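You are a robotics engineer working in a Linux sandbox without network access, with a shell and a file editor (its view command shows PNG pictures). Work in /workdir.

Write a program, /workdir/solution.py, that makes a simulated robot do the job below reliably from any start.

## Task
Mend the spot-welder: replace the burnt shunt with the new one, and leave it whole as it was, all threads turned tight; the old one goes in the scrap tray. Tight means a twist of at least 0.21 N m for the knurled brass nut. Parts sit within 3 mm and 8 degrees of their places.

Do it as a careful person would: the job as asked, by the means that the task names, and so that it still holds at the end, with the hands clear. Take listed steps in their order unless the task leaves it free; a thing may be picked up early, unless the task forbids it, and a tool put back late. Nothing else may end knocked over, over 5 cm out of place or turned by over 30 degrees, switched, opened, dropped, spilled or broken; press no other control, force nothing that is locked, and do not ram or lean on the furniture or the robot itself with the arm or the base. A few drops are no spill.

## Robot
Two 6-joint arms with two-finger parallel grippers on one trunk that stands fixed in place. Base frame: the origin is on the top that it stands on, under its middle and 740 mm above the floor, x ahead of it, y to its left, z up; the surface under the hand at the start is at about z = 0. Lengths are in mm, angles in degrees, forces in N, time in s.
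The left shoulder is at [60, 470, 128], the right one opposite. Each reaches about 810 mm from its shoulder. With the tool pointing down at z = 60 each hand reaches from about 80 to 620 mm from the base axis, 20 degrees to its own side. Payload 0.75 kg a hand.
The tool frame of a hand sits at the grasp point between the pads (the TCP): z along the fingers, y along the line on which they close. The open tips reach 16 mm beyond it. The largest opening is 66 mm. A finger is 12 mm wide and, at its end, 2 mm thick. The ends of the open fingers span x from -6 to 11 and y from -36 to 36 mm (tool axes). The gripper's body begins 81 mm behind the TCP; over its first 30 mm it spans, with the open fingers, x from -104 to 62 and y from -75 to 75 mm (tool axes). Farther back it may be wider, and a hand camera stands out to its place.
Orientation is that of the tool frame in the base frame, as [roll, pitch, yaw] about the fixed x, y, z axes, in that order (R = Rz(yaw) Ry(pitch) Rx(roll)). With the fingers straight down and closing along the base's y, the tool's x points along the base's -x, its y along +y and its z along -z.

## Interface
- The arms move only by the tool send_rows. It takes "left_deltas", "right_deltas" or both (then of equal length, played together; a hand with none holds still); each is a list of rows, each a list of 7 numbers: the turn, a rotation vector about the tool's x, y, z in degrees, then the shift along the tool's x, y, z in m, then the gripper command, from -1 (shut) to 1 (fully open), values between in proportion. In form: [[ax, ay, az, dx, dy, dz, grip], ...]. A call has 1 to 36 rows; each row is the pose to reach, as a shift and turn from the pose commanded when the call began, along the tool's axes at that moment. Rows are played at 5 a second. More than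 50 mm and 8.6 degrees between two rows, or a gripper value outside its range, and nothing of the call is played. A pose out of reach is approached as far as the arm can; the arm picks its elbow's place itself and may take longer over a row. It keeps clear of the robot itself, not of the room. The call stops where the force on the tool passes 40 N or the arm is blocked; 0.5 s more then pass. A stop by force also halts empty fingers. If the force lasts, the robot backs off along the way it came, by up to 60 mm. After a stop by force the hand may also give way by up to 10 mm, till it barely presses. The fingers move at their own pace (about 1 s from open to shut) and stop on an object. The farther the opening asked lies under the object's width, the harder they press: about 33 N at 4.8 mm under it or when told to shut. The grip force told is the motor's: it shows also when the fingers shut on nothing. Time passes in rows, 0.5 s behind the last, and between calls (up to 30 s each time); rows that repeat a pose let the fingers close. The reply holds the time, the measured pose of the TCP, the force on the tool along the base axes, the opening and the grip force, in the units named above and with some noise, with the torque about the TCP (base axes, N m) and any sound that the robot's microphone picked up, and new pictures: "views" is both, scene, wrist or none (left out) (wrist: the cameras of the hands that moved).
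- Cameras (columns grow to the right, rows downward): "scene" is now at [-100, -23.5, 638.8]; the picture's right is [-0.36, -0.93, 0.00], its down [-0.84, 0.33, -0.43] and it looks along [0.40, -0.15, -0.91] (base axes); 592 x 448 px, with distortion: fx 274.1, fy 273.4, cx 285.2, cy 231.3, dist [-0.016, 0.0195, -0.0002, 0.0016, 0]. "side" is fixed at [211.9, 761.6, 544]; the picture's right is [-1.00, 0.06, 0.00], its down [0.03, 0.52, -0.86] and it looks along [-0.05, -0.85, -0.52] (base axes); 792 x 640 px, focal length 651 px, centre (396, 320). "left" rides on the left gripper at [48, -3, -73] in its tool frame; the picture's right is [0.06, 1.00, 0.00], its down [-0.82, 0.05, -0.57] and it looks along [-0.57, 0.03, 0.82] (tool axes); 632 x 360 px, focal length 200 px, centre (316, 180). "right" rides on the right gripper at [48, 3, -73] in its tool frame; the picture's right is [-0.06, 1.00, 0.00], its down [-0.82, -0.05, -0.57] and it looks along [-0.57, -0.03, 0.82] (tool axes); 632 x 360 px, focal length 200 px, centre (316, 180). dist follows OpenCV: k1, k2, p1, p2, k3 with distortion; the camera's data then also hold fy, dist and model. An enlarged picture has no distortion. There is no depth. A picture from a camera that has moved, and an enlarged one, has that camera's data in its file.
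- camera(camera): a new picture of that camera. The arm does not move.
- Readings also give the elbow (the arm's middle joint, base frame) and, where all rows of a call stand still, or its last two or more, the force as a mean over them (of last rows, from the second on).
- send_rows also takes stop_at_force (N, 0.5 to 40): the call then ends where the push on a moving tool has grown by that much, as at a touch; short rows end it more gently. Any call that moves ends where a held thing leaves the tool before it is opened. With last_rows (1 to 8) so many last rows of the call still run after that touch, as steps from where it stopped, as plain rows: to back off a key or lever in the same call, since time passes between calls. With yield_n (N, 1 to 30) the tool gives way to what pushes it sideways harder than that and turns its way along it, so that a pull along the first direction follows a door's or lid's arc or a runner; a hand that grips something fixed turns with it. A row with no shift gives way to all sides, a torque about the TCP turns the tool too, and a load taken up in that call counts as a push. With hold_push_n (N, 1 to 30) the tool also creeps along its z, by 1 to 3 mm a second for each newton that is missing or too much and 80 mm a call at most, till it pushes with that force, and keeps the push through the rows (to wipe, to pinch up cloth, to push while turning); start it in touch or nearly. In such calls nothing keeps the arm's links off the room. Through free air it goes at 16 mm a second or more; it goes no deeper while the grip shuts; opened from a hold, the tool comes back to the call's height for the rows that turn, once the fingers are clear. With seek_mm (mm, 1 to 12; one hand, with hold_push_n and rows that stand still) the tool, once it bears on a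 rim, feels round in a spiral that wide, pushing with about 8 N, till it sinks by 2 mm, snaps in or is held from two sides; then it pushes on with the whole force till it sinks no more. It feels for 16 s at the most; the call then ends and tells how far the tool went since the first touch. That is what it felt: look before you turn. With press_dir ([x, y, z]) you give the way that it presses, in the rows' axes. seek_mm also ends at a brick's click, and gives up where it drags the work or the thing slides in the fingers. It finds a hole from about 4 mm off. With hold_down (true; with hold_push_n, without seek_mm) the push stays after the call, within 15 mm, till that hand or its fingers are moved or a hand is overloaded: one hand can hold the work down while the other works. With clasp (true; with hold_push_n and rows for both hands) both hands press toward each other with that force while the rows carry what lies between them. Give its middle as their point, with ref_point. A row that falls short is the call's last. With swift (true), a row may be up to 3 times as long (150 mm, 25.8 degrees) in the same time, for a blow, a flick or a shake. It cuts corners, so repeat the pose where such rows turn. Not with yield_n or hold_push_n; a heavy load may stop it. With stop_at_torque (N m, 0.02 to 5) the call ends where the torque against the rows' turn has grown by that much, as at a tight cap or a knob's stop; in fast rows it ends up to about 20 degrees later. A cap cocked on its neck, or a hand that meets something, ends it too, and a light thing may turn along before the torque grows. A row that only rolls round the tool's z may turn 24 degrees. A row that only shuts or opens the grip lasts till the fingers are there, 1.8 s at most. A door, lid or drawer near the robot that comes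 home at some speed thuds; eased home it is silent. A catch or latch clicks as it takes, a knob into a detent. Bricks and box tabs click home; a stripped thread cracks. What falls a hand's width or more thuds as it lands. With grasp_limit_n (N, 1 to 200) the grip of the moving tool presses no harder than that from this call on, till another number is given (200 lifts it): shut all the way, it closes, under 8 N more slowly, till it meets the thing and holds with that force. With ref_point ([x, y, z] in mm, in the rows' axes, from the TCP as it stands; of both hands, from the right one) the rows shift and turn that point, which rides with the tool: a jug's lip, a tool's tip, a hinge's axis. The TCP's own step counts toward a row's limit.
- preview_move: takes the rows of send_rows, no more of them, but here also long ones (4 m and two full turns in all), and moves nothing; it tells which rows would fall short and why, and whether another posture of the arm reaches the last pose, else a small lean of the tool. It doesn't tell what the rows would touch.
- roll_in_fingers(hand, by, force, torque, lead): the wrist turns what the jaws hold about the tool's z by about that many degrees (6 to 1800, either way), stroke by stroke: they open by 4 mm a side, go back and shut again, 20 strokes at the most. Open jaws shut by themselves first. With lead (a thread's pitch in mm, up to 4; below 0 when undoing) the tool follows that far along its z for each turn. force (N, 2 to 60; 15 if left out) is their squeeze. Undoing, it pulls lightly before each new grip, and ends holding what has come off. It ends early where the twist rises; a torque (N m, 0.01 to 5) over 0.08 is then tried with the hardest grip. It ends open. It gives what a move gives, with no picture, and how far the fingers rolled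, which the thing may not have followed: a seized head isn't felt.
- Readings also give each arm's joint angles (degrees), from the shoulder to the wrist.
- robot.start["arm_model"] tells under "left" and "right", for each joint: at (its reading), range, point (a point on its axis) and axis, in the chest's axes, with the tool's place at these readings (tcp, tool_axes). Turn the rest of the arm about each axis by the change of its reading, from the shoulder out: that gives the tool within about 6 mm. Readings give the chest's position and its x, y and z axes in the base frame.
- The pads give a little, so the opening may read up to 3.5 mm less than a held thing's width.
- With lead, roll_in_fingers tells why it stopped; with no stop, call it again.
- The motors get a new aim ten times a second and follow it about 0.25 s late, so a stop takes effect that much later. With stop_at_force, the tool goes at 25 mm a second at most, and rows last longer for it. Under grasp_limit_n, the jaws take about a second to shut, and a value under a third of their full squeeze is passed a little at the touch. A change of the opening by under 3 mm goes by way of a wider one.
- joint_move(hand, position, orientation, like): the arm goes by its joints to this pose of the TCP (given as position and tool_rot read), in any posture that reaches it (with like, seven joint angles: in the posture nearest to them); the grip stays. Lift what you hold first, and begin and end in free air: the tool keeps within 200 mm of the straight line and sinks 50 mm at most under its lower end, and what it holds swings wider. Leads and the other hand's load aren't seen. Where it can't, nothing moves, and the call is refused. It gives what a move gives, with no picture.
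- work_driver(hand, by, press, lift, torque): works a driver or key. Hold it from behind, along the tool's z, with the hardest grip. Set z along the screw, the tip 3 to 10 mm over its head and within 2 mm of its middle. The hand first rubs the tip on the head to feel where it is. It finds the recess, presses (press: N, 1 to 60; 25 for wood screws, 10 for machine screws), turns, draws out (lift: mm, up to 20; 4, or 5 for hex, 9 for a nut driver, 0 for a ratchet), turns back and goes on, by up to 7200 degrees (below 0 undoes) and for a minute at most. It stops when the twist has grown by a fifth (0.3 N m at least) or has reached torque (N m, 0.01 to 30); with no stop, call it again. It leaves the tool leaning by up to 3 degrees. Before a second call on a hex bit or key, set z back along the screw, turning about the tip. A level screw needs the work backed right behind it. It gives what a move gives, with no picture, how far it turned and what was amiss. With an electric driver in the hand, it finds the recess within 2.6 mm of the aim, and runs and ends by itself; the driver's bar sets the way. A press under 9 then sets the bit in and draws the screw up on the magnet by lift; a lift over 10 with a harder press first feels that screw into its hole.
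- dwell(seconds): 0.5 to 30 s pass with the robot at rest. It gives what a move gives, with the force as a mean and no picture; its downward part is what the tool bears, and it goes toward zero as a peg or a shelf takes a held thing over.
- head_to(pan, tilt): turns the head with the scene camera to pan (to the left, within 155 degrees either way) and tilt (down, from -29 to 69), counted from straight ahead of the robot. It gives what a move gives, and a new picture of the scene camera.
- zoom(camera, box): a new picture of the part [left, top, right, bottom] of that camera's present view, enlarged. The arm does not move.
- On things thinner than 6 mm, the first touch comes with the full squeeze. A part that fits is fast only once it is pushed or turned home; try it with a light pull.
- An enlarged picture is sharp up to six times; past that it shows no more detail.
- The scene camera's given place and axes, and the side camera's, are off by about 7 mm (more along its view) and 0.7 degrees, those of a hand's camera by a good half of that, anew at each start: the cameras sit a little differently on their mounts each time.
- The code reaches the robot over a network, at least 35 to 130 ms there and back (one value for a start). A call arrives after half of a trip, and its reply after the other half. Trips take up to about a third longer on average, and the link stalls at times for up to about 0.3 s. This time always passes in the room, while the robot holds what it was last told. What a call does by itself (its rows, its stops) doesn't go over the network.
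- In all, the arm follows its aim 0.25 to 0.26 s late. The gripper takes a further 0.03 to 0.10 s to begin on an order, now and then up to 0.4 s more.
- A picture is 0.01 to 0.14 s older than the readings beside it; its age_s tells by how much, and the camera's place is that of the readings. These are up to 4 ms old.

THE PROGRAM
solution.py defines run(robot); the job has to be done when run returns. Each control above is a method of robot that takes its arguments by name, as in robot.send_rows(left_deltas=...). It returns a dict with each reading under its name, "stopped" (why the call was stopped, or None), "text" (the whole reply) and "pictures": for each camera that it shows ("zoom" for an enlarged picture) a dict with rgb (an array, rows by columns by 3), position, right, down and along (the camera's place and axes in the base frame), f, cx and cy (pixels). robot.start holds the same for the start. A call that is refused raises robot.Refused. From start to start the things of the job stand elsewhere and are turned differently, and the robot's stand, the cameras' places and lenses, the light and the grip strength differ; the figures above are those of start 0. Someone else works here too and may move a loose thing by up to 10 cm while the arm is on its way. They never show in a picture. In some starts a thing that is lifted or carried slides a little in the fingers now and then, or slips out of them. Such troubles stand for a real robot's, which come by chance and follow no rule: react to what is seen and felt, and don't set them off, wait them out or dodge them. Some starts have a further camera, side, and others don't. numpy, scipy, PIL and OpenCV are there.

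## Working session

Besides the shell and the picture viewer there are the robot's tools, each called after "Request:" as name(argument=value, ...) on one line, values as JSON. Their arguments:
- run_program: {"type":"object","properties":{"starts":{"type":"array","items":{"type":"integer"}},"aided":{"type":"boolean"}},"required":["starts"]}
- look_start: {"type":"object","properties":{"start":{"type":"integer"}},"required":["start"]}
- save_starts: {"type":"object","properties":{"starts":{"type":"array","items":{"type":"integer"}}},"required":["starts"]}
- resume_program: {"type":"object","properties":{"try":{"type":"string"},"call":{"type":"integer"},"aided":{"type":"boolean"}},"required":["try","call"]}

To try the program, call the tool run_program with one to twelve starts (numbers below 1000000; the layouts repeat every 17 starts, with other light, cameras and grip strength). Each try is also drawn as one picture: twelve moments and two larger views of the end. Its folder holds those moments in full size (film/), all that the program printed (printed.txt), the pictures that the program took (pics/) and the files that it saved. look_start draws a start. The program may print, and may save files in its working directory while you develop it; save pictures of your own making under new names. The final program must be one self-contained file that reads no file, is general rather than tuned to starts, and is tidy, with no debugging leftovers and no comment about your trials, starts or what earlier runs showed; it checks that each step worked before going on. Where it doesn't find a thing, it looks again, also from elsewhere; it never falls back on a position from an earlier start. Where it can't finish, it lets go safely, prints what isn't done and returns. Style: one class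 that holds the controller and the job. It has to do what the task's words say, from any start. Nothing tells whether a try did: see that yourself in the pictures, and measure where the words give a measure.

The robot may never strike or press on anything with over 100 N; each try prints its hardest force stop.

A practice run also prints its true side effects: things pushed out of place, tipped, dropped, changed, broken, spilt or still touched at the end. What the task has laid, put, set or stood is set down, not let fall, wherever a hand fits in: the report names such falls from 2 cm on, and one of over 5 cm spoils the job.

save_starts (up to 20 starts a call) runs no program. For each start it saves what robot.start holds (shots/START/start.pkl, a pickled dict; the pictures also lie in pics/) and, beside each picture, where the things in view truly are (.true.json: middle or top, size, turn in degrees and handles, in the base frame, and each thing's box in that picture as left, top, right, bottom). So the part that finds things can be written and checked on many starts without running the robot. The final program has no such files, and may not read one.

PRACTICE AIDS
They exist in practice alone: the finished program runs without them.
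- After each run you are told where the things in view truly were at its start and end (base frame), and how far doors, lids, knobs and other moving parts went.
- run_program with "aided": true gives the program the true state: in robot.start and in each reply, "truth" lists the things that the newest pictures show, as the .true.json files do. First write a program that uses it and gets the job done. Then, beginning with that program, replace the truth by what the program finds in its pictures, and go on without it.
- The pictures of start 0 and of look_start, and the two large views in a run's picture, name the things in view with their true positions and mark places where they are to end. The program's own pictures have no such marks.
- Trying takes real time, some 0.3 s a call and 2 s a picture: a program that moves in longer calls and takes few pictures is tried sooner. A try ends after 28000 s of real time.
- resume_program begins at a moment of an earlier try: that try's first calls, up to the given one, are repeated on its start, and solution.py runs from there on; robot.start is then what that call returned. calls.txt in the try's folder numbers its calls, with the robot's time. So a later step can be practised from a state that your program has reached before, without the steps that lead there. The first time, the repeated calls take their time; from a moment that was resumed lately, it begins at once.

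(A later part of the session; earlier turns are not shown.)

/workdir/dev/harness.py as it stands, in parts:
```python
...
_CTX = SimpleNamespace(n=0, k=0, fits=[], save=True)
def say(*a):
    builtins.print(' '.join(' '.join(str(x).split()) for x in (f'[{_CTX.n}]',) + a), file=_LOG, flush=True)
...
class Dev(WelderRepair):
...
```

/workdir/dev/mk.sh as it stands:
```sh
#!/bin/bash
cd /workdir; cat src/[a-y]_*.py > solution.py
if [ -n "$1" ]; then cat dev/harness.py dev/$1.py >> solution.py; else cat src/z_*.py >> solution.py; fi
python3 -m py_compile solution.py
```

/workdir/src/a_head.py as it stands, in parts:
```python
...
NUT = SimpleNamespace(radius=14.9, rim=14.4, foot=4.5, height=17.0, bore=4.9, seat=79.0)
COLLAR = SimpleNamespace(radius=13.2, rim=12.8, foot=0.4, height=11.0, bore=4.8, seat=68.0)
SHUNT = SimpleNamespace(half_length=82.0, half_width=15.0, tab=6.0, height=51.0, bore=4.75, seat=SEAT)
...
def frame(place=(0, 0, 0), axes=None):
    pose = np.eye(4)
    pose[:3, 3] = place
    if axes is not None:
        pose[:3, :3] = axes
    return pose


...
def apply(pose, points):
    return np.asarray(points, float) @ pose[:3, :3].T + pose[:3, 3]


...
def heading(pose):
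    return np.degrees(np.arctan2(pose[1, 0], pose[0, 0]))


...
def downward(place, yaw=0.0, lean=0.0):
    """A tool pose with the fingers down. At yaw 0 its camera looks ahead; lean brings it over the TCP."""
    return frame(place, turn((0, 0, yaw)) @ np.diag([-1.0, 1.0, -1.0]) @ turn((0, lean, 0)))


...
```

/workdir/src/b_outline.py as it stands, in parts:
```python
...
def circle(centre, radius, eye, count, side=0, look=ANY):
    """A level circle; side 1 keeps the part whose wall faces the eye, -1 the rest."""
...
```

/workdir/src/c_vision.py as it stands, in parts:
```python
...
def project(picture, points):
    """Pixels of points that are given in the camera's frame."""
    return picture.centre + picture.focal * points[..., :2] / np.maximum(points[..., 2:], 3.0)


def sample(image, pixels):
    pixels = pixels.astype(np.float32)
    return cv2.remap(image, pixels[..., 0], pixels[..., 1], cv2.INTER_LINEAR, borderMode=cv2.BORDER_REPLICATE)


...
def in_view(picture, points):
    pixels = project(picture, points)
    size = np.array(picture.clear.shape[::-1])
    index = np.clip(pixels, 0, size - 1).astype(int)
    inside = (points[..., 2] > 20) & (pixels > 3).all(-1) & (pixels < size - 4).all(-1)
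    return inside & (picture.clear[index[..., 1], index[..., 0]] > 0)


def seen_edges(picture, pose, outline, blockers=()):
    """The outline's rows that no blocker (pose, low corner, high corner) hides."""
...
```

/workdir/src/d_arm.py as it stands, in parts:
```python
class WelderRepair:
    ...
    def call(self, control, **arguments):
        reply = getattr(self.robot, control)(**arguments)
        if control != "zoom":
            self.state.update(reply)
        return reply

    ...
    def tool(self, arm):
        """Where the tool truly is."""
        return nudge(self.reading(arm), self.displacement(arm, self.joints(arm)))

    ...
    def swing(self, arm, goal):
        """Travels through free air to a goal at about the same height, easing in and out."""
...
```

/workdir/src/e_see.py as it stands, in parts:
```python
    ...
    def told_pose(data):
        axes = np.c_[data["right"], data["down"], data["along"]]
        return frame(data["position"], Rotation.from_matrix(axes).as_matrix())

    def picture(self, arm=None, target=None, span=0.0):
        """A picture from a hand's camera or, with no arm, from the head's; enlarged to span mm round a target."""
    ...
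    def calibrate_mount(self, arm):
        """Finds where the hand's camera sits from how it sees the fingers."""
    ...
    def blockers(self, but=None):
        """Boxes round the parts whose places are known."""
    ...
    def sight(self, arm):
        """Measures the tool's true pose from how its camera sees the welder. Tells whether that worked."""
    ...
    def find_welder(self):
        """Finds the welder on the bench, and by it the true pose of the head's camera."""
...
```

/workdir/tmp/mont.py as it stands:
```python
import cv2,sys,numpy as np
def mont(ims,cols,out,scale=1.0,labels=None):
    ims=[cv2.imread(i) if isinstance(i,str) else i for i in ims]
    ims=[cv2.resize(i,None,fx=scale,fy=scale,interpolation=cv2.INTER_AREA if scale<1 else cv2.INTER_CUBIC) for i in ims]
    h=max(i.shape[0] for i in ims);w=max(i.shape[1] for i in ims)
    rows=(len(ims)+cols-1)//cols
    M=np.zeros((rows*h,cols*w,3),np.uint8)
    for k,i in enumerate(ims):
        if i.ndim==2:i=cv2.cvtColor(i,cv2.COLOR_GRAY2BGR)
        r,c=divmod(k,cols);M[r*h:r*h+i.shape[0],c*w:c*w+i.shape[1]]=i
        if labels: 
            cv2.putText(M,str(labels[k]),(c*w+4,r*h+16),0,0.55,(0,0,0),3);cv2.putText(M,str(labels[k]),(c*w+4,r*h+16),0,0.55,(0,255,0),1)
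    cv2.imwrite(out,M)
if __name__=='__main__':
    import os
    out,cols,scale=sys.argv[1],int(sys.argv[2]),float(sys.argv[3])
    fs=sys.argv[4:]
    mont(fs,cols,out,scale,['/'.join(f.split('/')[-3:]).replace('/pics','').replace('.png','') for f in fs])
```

```bash
cd /workdir && cat runs/010_start0/out.txt | cut -c1-220; python3 tmp/mont.py tmp/m.png 3 0.6 $(ls runs/010_start0/snap*.jpg)
```

```text
[2] fit 1 find_welder share 0.72 523 moved [ 0.24 -0.75 -0.04 -1.01 2.27 1.32] sd [0.26 0.37 0.21 0.69 0.28 0.94]
[4] fit 2 find_welder share 0.67 580 moved [-0.04 0.22 0.09 -0.17 0.25 -0.36] sd [0.05 0.08 0.04 0.15 0.05 0.2 ]
[4] welder [274.81 50.53 0. ] 0.04537800748824317
[5] R swing<run  t 6.0 [ -58.4 -249.5 218.9] z [ 0.1 -0.3] F [3.2, 5.5, 2.9] Tz 0.06 w 66.1 0.2 q6 60.1 
[6] L swing<run  t 8.9 [-108. 179.7 200.6] z [0.2 0.1] F [2.3, -4.4, 1.1] Tz -0.07 w 66.1 0.1 q6 66.1 
[8] truth new shunt [88.0, 121.0, 26.0] yaw -96.0 tilt 0 [0.0, 51.0]
[8] truth pressure collar [263.0, 105.0, 74.0] yaw -90.0 tilt 0 [68.0, 79.0]
[8] truth pressure collar [263.0, -25.0, 74.0] yaw -90.0 tilt 0 [68.0, 79.0]
[8] truth knurled brass nut [263.0, 105.0, 88.0] yaw -90.0 tilt 0 [79.0, 96.0]
[8] truth knurled brass nut [263.0, -25.0, 88.0] yaw -90.0 tilt 0 [79.0, 96.0]
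[8] truth burnt shunt [263.0, 40.0, 88.0] yaw -90.0 tilt 0 [62.0, 113.0]
[11] fit 3 calibrate_mount share 0.88 80 moved [ 0.32 -0.2 0.11 0. -0.2 0.5 ] sd [0.23 0.22 0.06 0.08 0.05 0.1 ]
[11] True [ 46.27 1.51 -70.7 ]
[12] L swing<run  t 11.8 [-33.8 121.2 199.8] z [0.1 0.2] F [-3.5, 4.7, -3.6] Tz 0.07 w 66.1 0.1 q6 58.6 
[13] fit 4 sight share 0.70 323 moved [ -0.47 0.99 -0.96 -18.98 -10.47 -0.03] sd [0.16 0.18 0.05 0.13 0.22 0.38]
[13] fit 5 sight share 0.70 323 moved [-0.47 1. 1.04 1.35 0.25 -0.01] sd [0.15 0.18 0.05 0.13 0.22 0.38]
[14] L swing<run  t 15.1 [ 1. 69.7 165.5] z [0.1 0.1] F [-2.6, 5.8, -1.7] Tz 0.07 w 66.1 0.0 q6 24.8 
[15] fit 6 sight share 0.71 300 moved [ 0.34 -0.14 -0.03 1.49 0.22 0.42] sd [0.12 0.19 0.1 0.14 0.17 0.25]
[15] fit 7 sight share 0.71 300 moved [ 0.34 -0.14 -0.03 1.49 0.22 0.42] sd [0.12 0.19 0.1 0.14 0.17 0.25]
[16] L swing<run  t 18.4 [ 2.5 65.3 154.6] z [ 0.4 -0.6] F [1.5, 0.6, 1.6] Tz -0.05 w 66.1 0.1 q6 59.2 
[17] fit 8 sight share 0.71 253 moved [-0.44 0.2 0.07 0.43 1.36 0.14] sd [0.11 0.12 0.04 0.09 0.26 0.24]
[18] L swing<run  t 20.3 [-58. 2.8 150.2] z [0.3 0.1] F [-1.9, 6.7, -2.0] Tz -0.05 w 66.1 0.1 q6 70.0 
[19] fit 9 sight share 0.73 223 moved [ 0.16 1.29 0.05 1.43 -1.35 0.35] sd [0.11 0.21 0.06 0.18 0.31 0.34]
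[24] L swing<run  t 22.3 [-61.7 0.8 140.2] z [-14.3 0.4] F [-4.0, 7.1, -2.5] Tz 0.1 w 66.1 0.0 q6 62.9 
[25] fit 10 sight share 0.78 181 moved [ 0.44 -1.1 0.01 0.66 1.21 -2.74] sd [0.21 0.33 0.11 0.32 0.34 0.66]
[30] L swing<run  t 24.9 [-67.3 -0.8 134.1] z [14.7 0.7] F [2.6, -7.9, 0.6] Tz -0.01 w 66.1 0.1 q6 80.6 
[31] fit 11 sight share 0.64 210 moved [-0.13 1. 0.01 0.78 0.66 -0.37] sd [0.15 0.24 0.08 0.34 0.27 0.54]
[36] L swing<run  t 27.4 [-120.9 79.3 137.9] z [0.6 0.4] F [-0.1, -6.6, -0.2] Tz -0.01 w 66.1 0.0 q6 75.1 
[37] fit 12 sight share 0.70 178 moved [ 0.78 -1.02 -0.4 -0.41 0.58 -2.17] sd [0.52 0.3 0.74 1.47 0.59 1.04]
[42] L swing<run  t 29.1 [-172.6 79.6 137.4] z [0.7 0.4] F [1.2, -6.4, -0.1] Tz -0.08 w 66.1 0.0 q6 83.5 
[43] fit 13 sight share 0.70 210 moved [-0.3 -0.45 -0.61 0.25 0.25 0. ] sd [0.25 0.22 0.44 0.81 0.29 0.5 ]
[48] L swing<run  t 30.7 [-171.8 79.6 105.3] z [ 0.8 -0.6] F [0.5, -0.6, 2.6] Tz -0.04 w 66.1 0.1 q6 83.5 
[49] fit 14 sight share 0.68 200 moved [-0.08 -0.4 -0.46 1.09 0.13 0.43] sd [0.21 0.2 0.4 0.71 0.26 0.4 ]
[54] L swing<run  t 34.9 [-173.4 99. 98.3] z [0.7 0.3] F [0.1, -4.4, -0.2] Tz -0.07 w 66.1 0.0 q6 153.4 
[55] fit 15 sight share 0.76 57 moved [ 0.63 -0.52 0.43 0.03 0.84 -0.08] sd [0.55 2.6 0.53 1.9 0.51 2.75]
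[60] L swing<run  t 39.1 [-33. 119.7 213.8] z [-0.1 0.9] F [-1.2, 0.0, -1.9] Tz 0.04 w 66.1 0.0 q6 59.6 
[63] R swing<run  t 42.0 [ 1.5 -101.9 220.2] z [ 0.2 -0.3] F [-3.7, -8.7, -3.9] Tz 0.07 w 66.1 0.1 q6 62.7 
```

View /workdir/tmp/m.png

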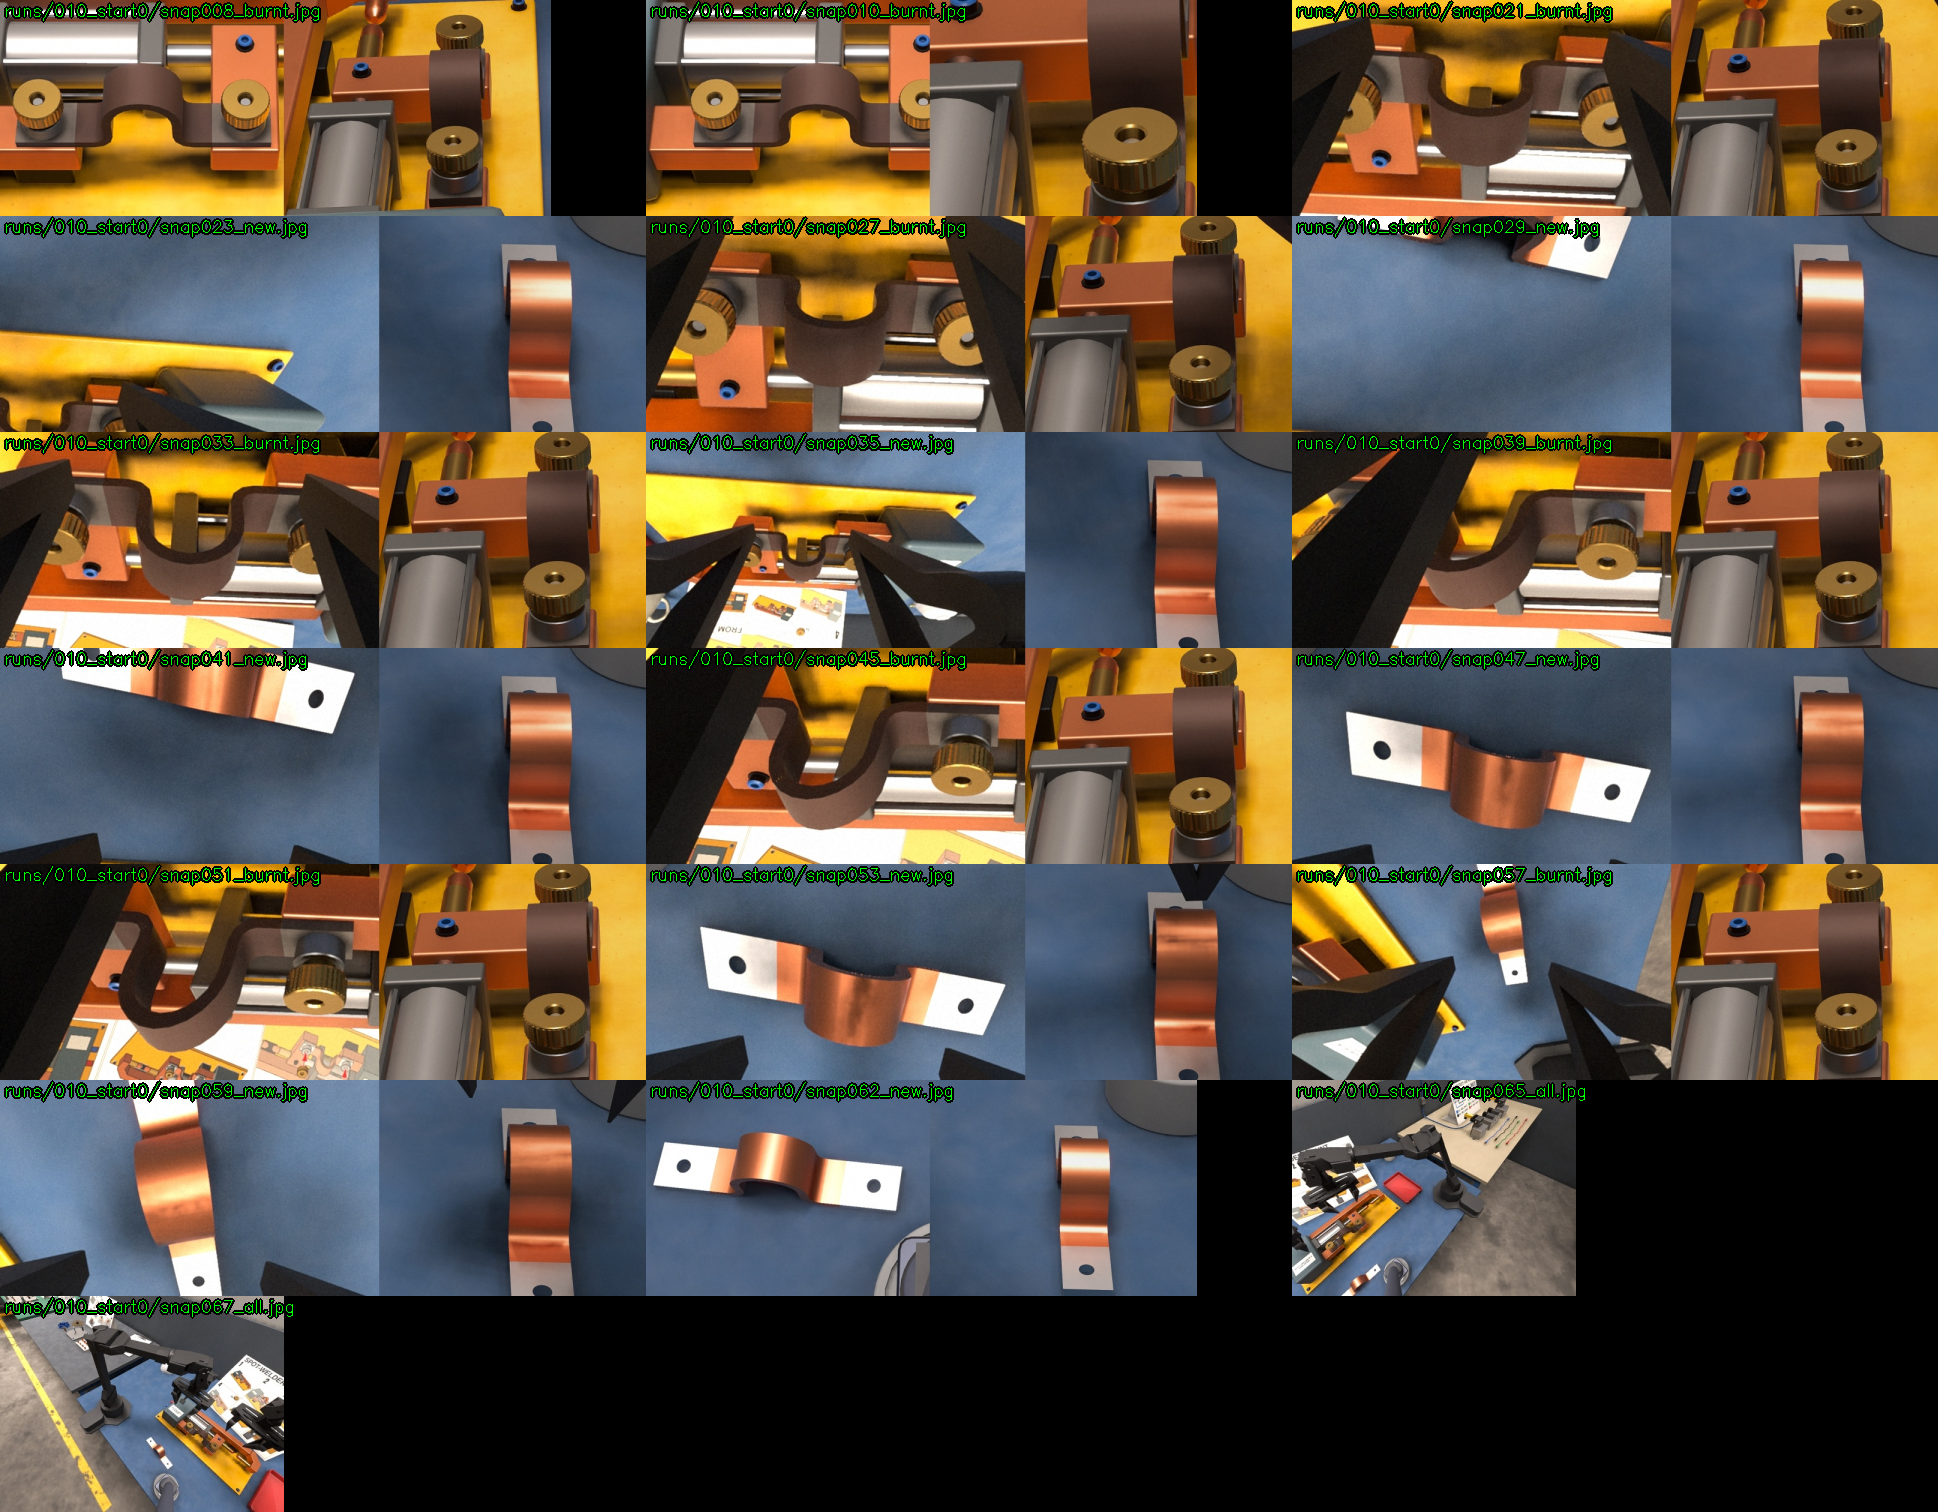

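```bash
cd /workdir && cat > dev/lib.py <<'EOF'
import sys, pickle, glob
exec(''.join(open(f).read() for f in sorted(glob.glob('/workdir/src/[a-y]_*.py'))))
np.set_printoptions(precision=2, suppress=True, linewidth=200)
def load(run):
    out = {}
    with open(glob.glob(f'/workdir/runs/{run}*')[0] + '/pics.pkl', 'rb') as f:
        while True:
            try: d = pickle.load(f)
            except EOFError: break
            out[d['n']] = d
    return out
def pic(d):
    p = SimpleNamespace(**d); p.image = cv2.imdecode(d['image'], 1).astype(np.float32)
    p.clear = np.unpackbits(d['clear'])[:p.image.shape[0] * p.image.shape[1]].reshape(p.image.shape[:2]); return p
def overlay(p, pose, outline, blockers=(), s=1, im=None, col=(0,255,0)):
    if im is None: im = cv2.resize(p.image[..., ::-1].astype(np.uint8), None, fx=s, fy=s, interpolation=cv2.INTER_CUBIC)
    rows = seen_edges(p, pose, outline, blockers); Q = apply(inv(p.pose) @ pose, rows[:, :3])
    for a in project(p, Q[in_view(p, Q)]): cv2.circle(im, tuple((((a + .5) * s - .5) * 16).astype(int)), 14, col, -1, cv2.LINE_AA, 4)
    return im
def rectify(p, pose, o, u, v, nu, nv, k):
    U, V = np.meshgrid(np.arange(nu * k) / k, np.arange(nv * k) / k)
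    P = np.array(o) + U[..., None] * np.array(u) + V[..., None] * np.array(v)
    return sample(p.image, project(p, apply(inv(p.pose) @ pose, P)))
EOF
cat > tmp/a.py <<'EOF'
exec(open('/workdir/dev/lib.py').read())
D = load('010'); print(list(D))
ims = []
for n in (9, 32, 44, 50):
    p = pic(D[n]); k = 6
    im = rectify(p, p.welder, (-15, 85, 62 + 56), (0, -1, 0), (0, 0, -1), 150, 62, k)
    im = np.ascontiguousarray((255 * (im / 255) ** 0.5)[..., ::-1].astype(np.uint8))
    for y in range(-60, 81, 10):
        for z in range(0, 51, 10): cv2.circle(im, ((85 - y) * k, (56 - z) * k), 1, (0, 255, 0), -1)
    ims.append(im)
cv2.imwrite('tmp/m.png', np.vstack([np.hstack(ims[:2]), np.hstack(ims[2:])]))
EOF
python3 tmp/a.py; python3 tmp/mont.py tmp/m2.png 2 1.4 runs/010_start0/fit008* runs/010_start0/fit009* runs/010_start0/fit01[01]*
```

```text
[2, 3, 4, 7, 9, 11, 13, 15, 17, 19, 20, 22, 25, 26, 28, 31, 32, 34, 37, 38, 40, 43, 44, 46, 49, 50, 52, 55, 56, 58, 61, 65, 67]
```

View /workdir/tmp/m.png

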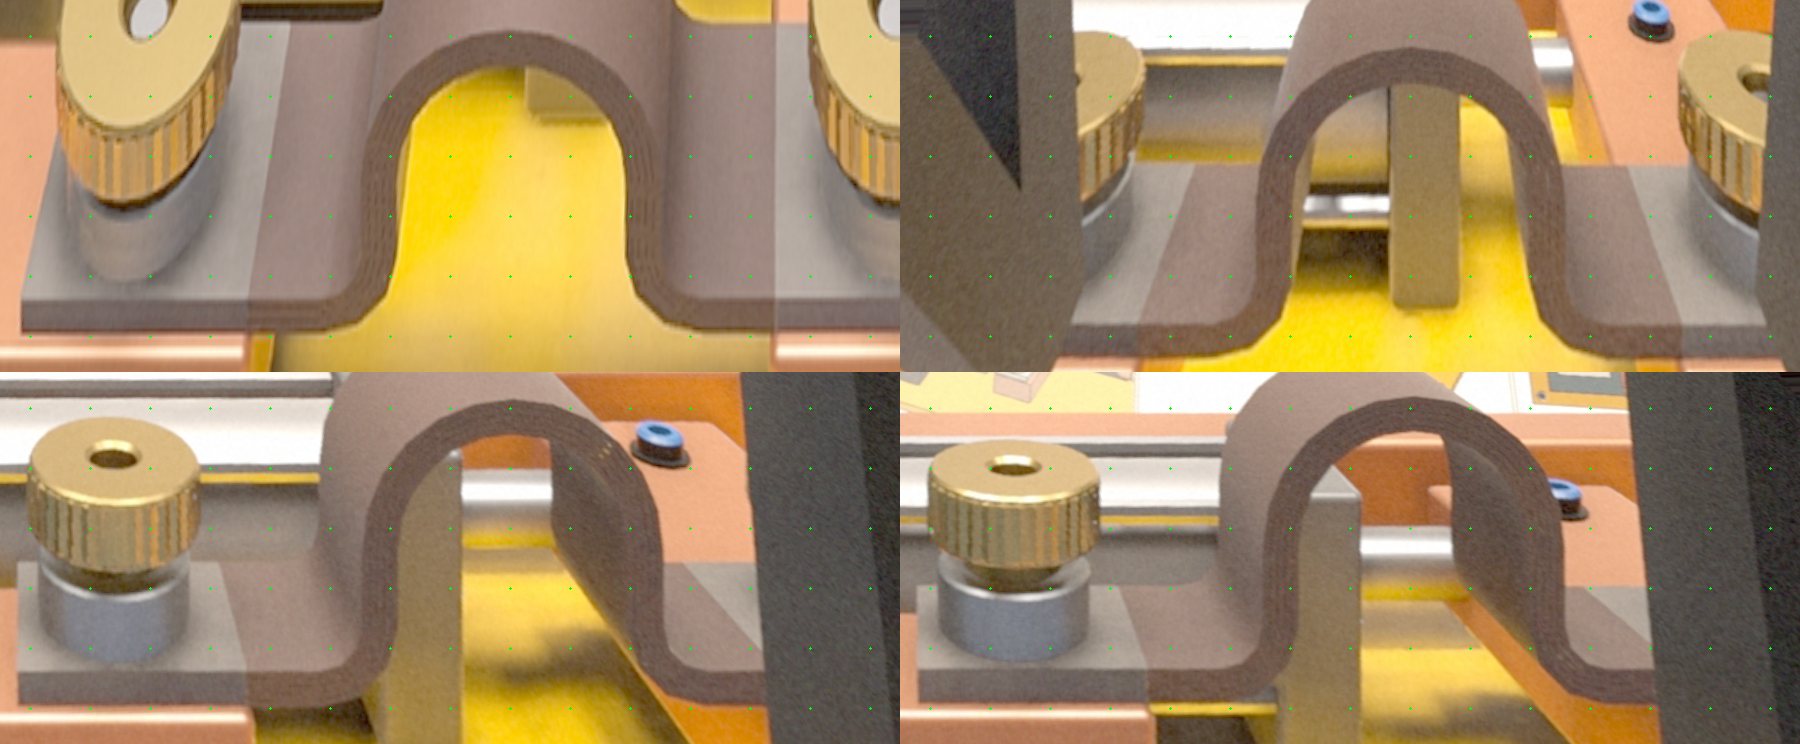

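View /workdir/tmp/m2.png

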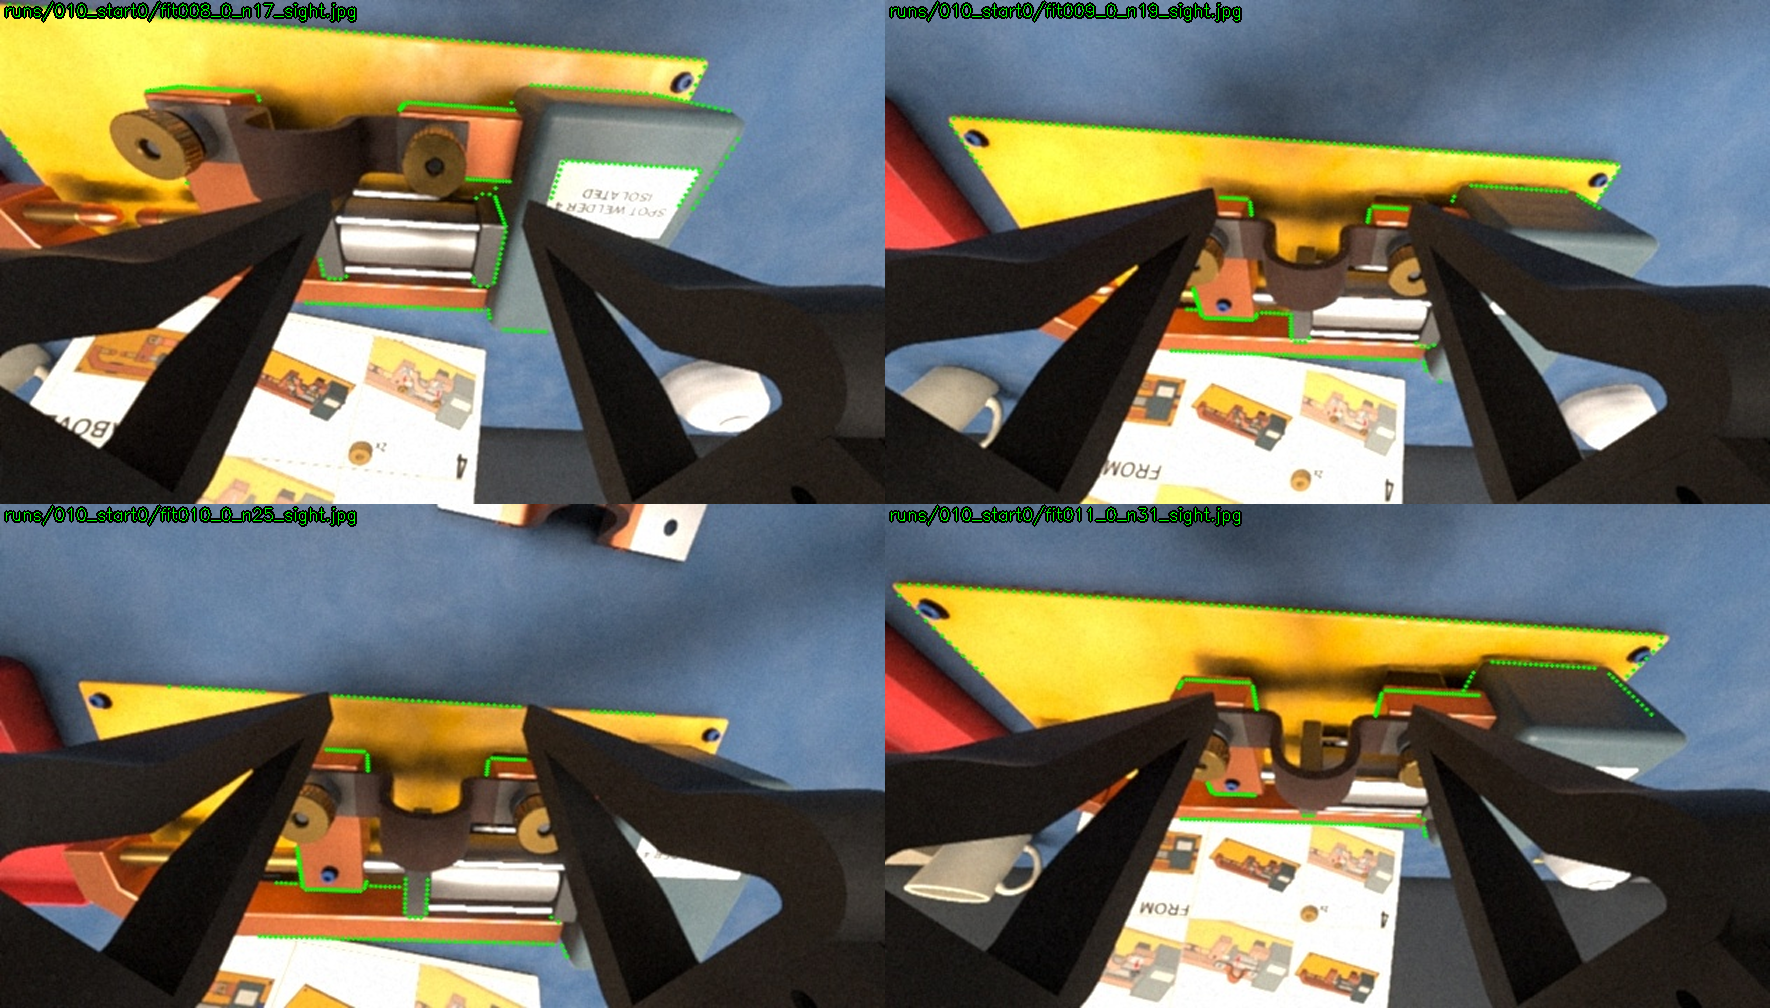

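```bash
cd /workdir && cat > dev/exp4.py <<'EOF'
def run(robot):
    d = Dev(robot); d.find_welder(); W = d.welder; say('welder', W[:3,3], heading(W))
    mk = lambda n, s, y: SimpleNamespace(name=n, shape=s, pose=W @ frame((0, y, s.seat)), holder=None)
    d.parts = [mk('burnt', SHUNT, 0), mk('nutL', NUT, 65), mk('nutR', NUT, -65), mk('colL', COLLAR, 65), mk('colR', COLLAR, -65)]
    park = lambda a: d.swing(a, downward((200, a.side * 700, 250), a.side * 60)) 
    d.swing(d.right, W @ downward((-60, -330, 250))); d.swing(d.left, downward((300, 430, 250)))
    for x in (0, 100):
        for y in (-190, -65, 60, 180): d.picture(None, apply(W, (x, y, 40)), 130)
    if 'side' in d.lenses:
        l = d.lenses['side']
        for x0 in (-5, 105):
            for y0 in (-190, -40, 80, 200):
                x, y, z = apply(inv(d.told_pose(l)) @ W, (x0, y0, 40)); u = np.array([l['cx'], l['cy']]) + l['f'] * np.array([x, y]) / z
                hh = np.array([1.24, 1]) * 130 * l['f'] / z / 2
                q = d.call('zoom', camera='side', box=np.r_[u - hh, u + hh].tolist())['pictures']['zoom']
                with open('pics.pkl', 'ab') as f: pickle.dump(dict(image=cv2.imencode('.png', q['rgb'])[1], pose=d.told_pose(l), focal=q['f'], centre=np.array([q['cx'], q['cy']]) - .5, clear=np.packbits(np.ones(q['rgb'].shape[:2], np.uint8)), n=_CTX.n, arm='side', welder=W, blockers=d.blockers()), f)
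    for a in (d.left, d.right):
        s = a.side; home = d.tool(a)
        d.swing(a, W @ downward((-70, 180 * s, 200)))
        say(d.calibrate_mount(a), a.mount[:3,3])
        for p, yaw, lean in (((-30, 120, 200), 0, 0), ((0, 65, 165), -60, 0), ((0, 65, 150), 0, 0), ((0, 65, 125), 70, 0), ((0, 0, 160), 90, -15), ((-60, 20, 150), 0, 0), ((0, 65, 150), -150, 0)):
            try: d.swing(a, W @ downward(np.multiply(p, (1, s, 1)), yaw * s, lean)); d.sight(a)
            except RuntimeError as e:
                say(e); d.swing(a, W @ downward(np.multiply(p, (1, s, 1)), yaw * s, -lean)); d.sight(a)
            cam = d.tool(a) @ a.mount
            for u in (-1.05, 0, 1.05):
                for v in (-.6, 0, .6): d.picture(a, apply(cam, (100 * u, 100 * v, 100)), 60)
        d.swing(a, home)
EOF
dev/mk.sh exp4; for i in $(seq 0 16); do ls shots/$i/pics | grep -q side && echo -n "$i "; done
```

```text
0 1 2 3 4 5 6 7 8 9 10 11 12 13 14 15 16 
```

Request:
run_program(starts=[0,4], aided=true)

```text
start 0: the program ran to its end; ended at 96 s after 182 calls; force stops 0; side effects: none; picture: runs/011_start0/film.png
truly, at the start (base frame, mm): new shunt middle [88.0, 121.0, 26.0], turned -96.0 degrees; pressure collar middle [263.0, 105.0, 74.0], turned -90.0 degrees; pressure collar middle [263.0, -25.0, 74.0], turned -90.0 degrees; knurled brass nut middle [263.0, 105.0, 88.0], turned -90.0 degrees; knurled brass nut middle [263.0, -25.0, 88.0], turned -90.0 degrees; burnt shunt middle [263.0, 40.0, 88.0], turned -90.0 degrees; scrap tray top [303.0, -315.0, 4.0], turned -90.0 degrees; scrap tray middle [303.0, -315.0, 15.0], turned -90.0 degrees; leaflet middle [578.0, -45.0, 133.0], turned -103.0 degrees; mug middle [588.0, -430.0, 48.0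], turned 50.0 degrees
truly, at the end (base frame, mm): new shunt middle [88.0, 121.0, 26.0], turned -96.0 degrees; pressure collar middle [263.0, 105.0, 74.0], turned -90.0 degrees; pressure collar middle [263.0, -25.0, 74.0], turned -90.0 degrees; knurled brass nut middle [263.0, 105.0, 88.0], turned -90.0 degrees; knurled brass nut middle [263.0, -25.0, 88.0], turned -90.0 degrees; burnt shunt middle [263.0, 40.0, 88.0], turned -90.0 degrees; scrap tray top [303.0, -315.0, 4.0], turned -90.0 degrees; scrap tray middle [303.0, -315.0, 15.0], turned -90.0 degrees; dust mask middle [588.0, 510.0, 32.0], turned -70.0 degrees

start 4: the program ran to its end; ended at 110 s after 182 calls; force stops 0; side effects: none; picture: runs/011_start4/film.png
truly, at the start (base frame, mm): new shunt middle [318.0, 439.0, 26.0], turned 50.0 degrees; pressure collar middle [163.0, 105.0, 74.0], turned -90.0 degrees; pressure collar middle [163.0, -25.0, 74.0], turned -90.0 degrees; knurled brass nut middle [163.0, 105.0, 88.0], turned -90.0 degrees; knurled brass nut middle [163.0, -25.0, 88.0], turned -90.0 degrees; burnt shunt middle [163.0, 40.0, 88.0], turned -90.0 degrees; scrap tray top [203.0, -315.0, 4.0], turned -90.0 degrees; mug middle [488.0, -430.0, 48.0], turned 50.0 degrees; dust mask middle [488.0, 510.0, 32.0], turned -70.0 degrees; scrap tray middle [203.0, -315.0, 15.0], turned -90.0 degrees; leaflet middle [470.0, -4.0, 133.0], turned -83.0 degrees
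truly, at the end (base frame, mm): new shunt middle [318.0, 439.0, 26.0], turned 50.0 degrees; pressure collar middle [163.0, 105.0, 74.0], turned -90.0 degrees; pressure collar middle [163.0, -25.0, 74.0], turned -90.0 degrees; knurled brass nut middle [163.0, 105.0, 88.0], turned -90.0 degrees; knurled brass nut middle [163.0, -25.0, 88.0], turned -90.0 degrees; burnt shunt middle [163.0, 40.0, 88.0], turned -90.0 degrees; scrap tray top [203.0, -315.0, 4.0], turned -90.0 degrees; scrap tray middle [203.0, -315.0, 15.0], turned -90.0 degrees; dust mask middle [488.0, 510.0, 32.0], turned -70.0 degrees
```

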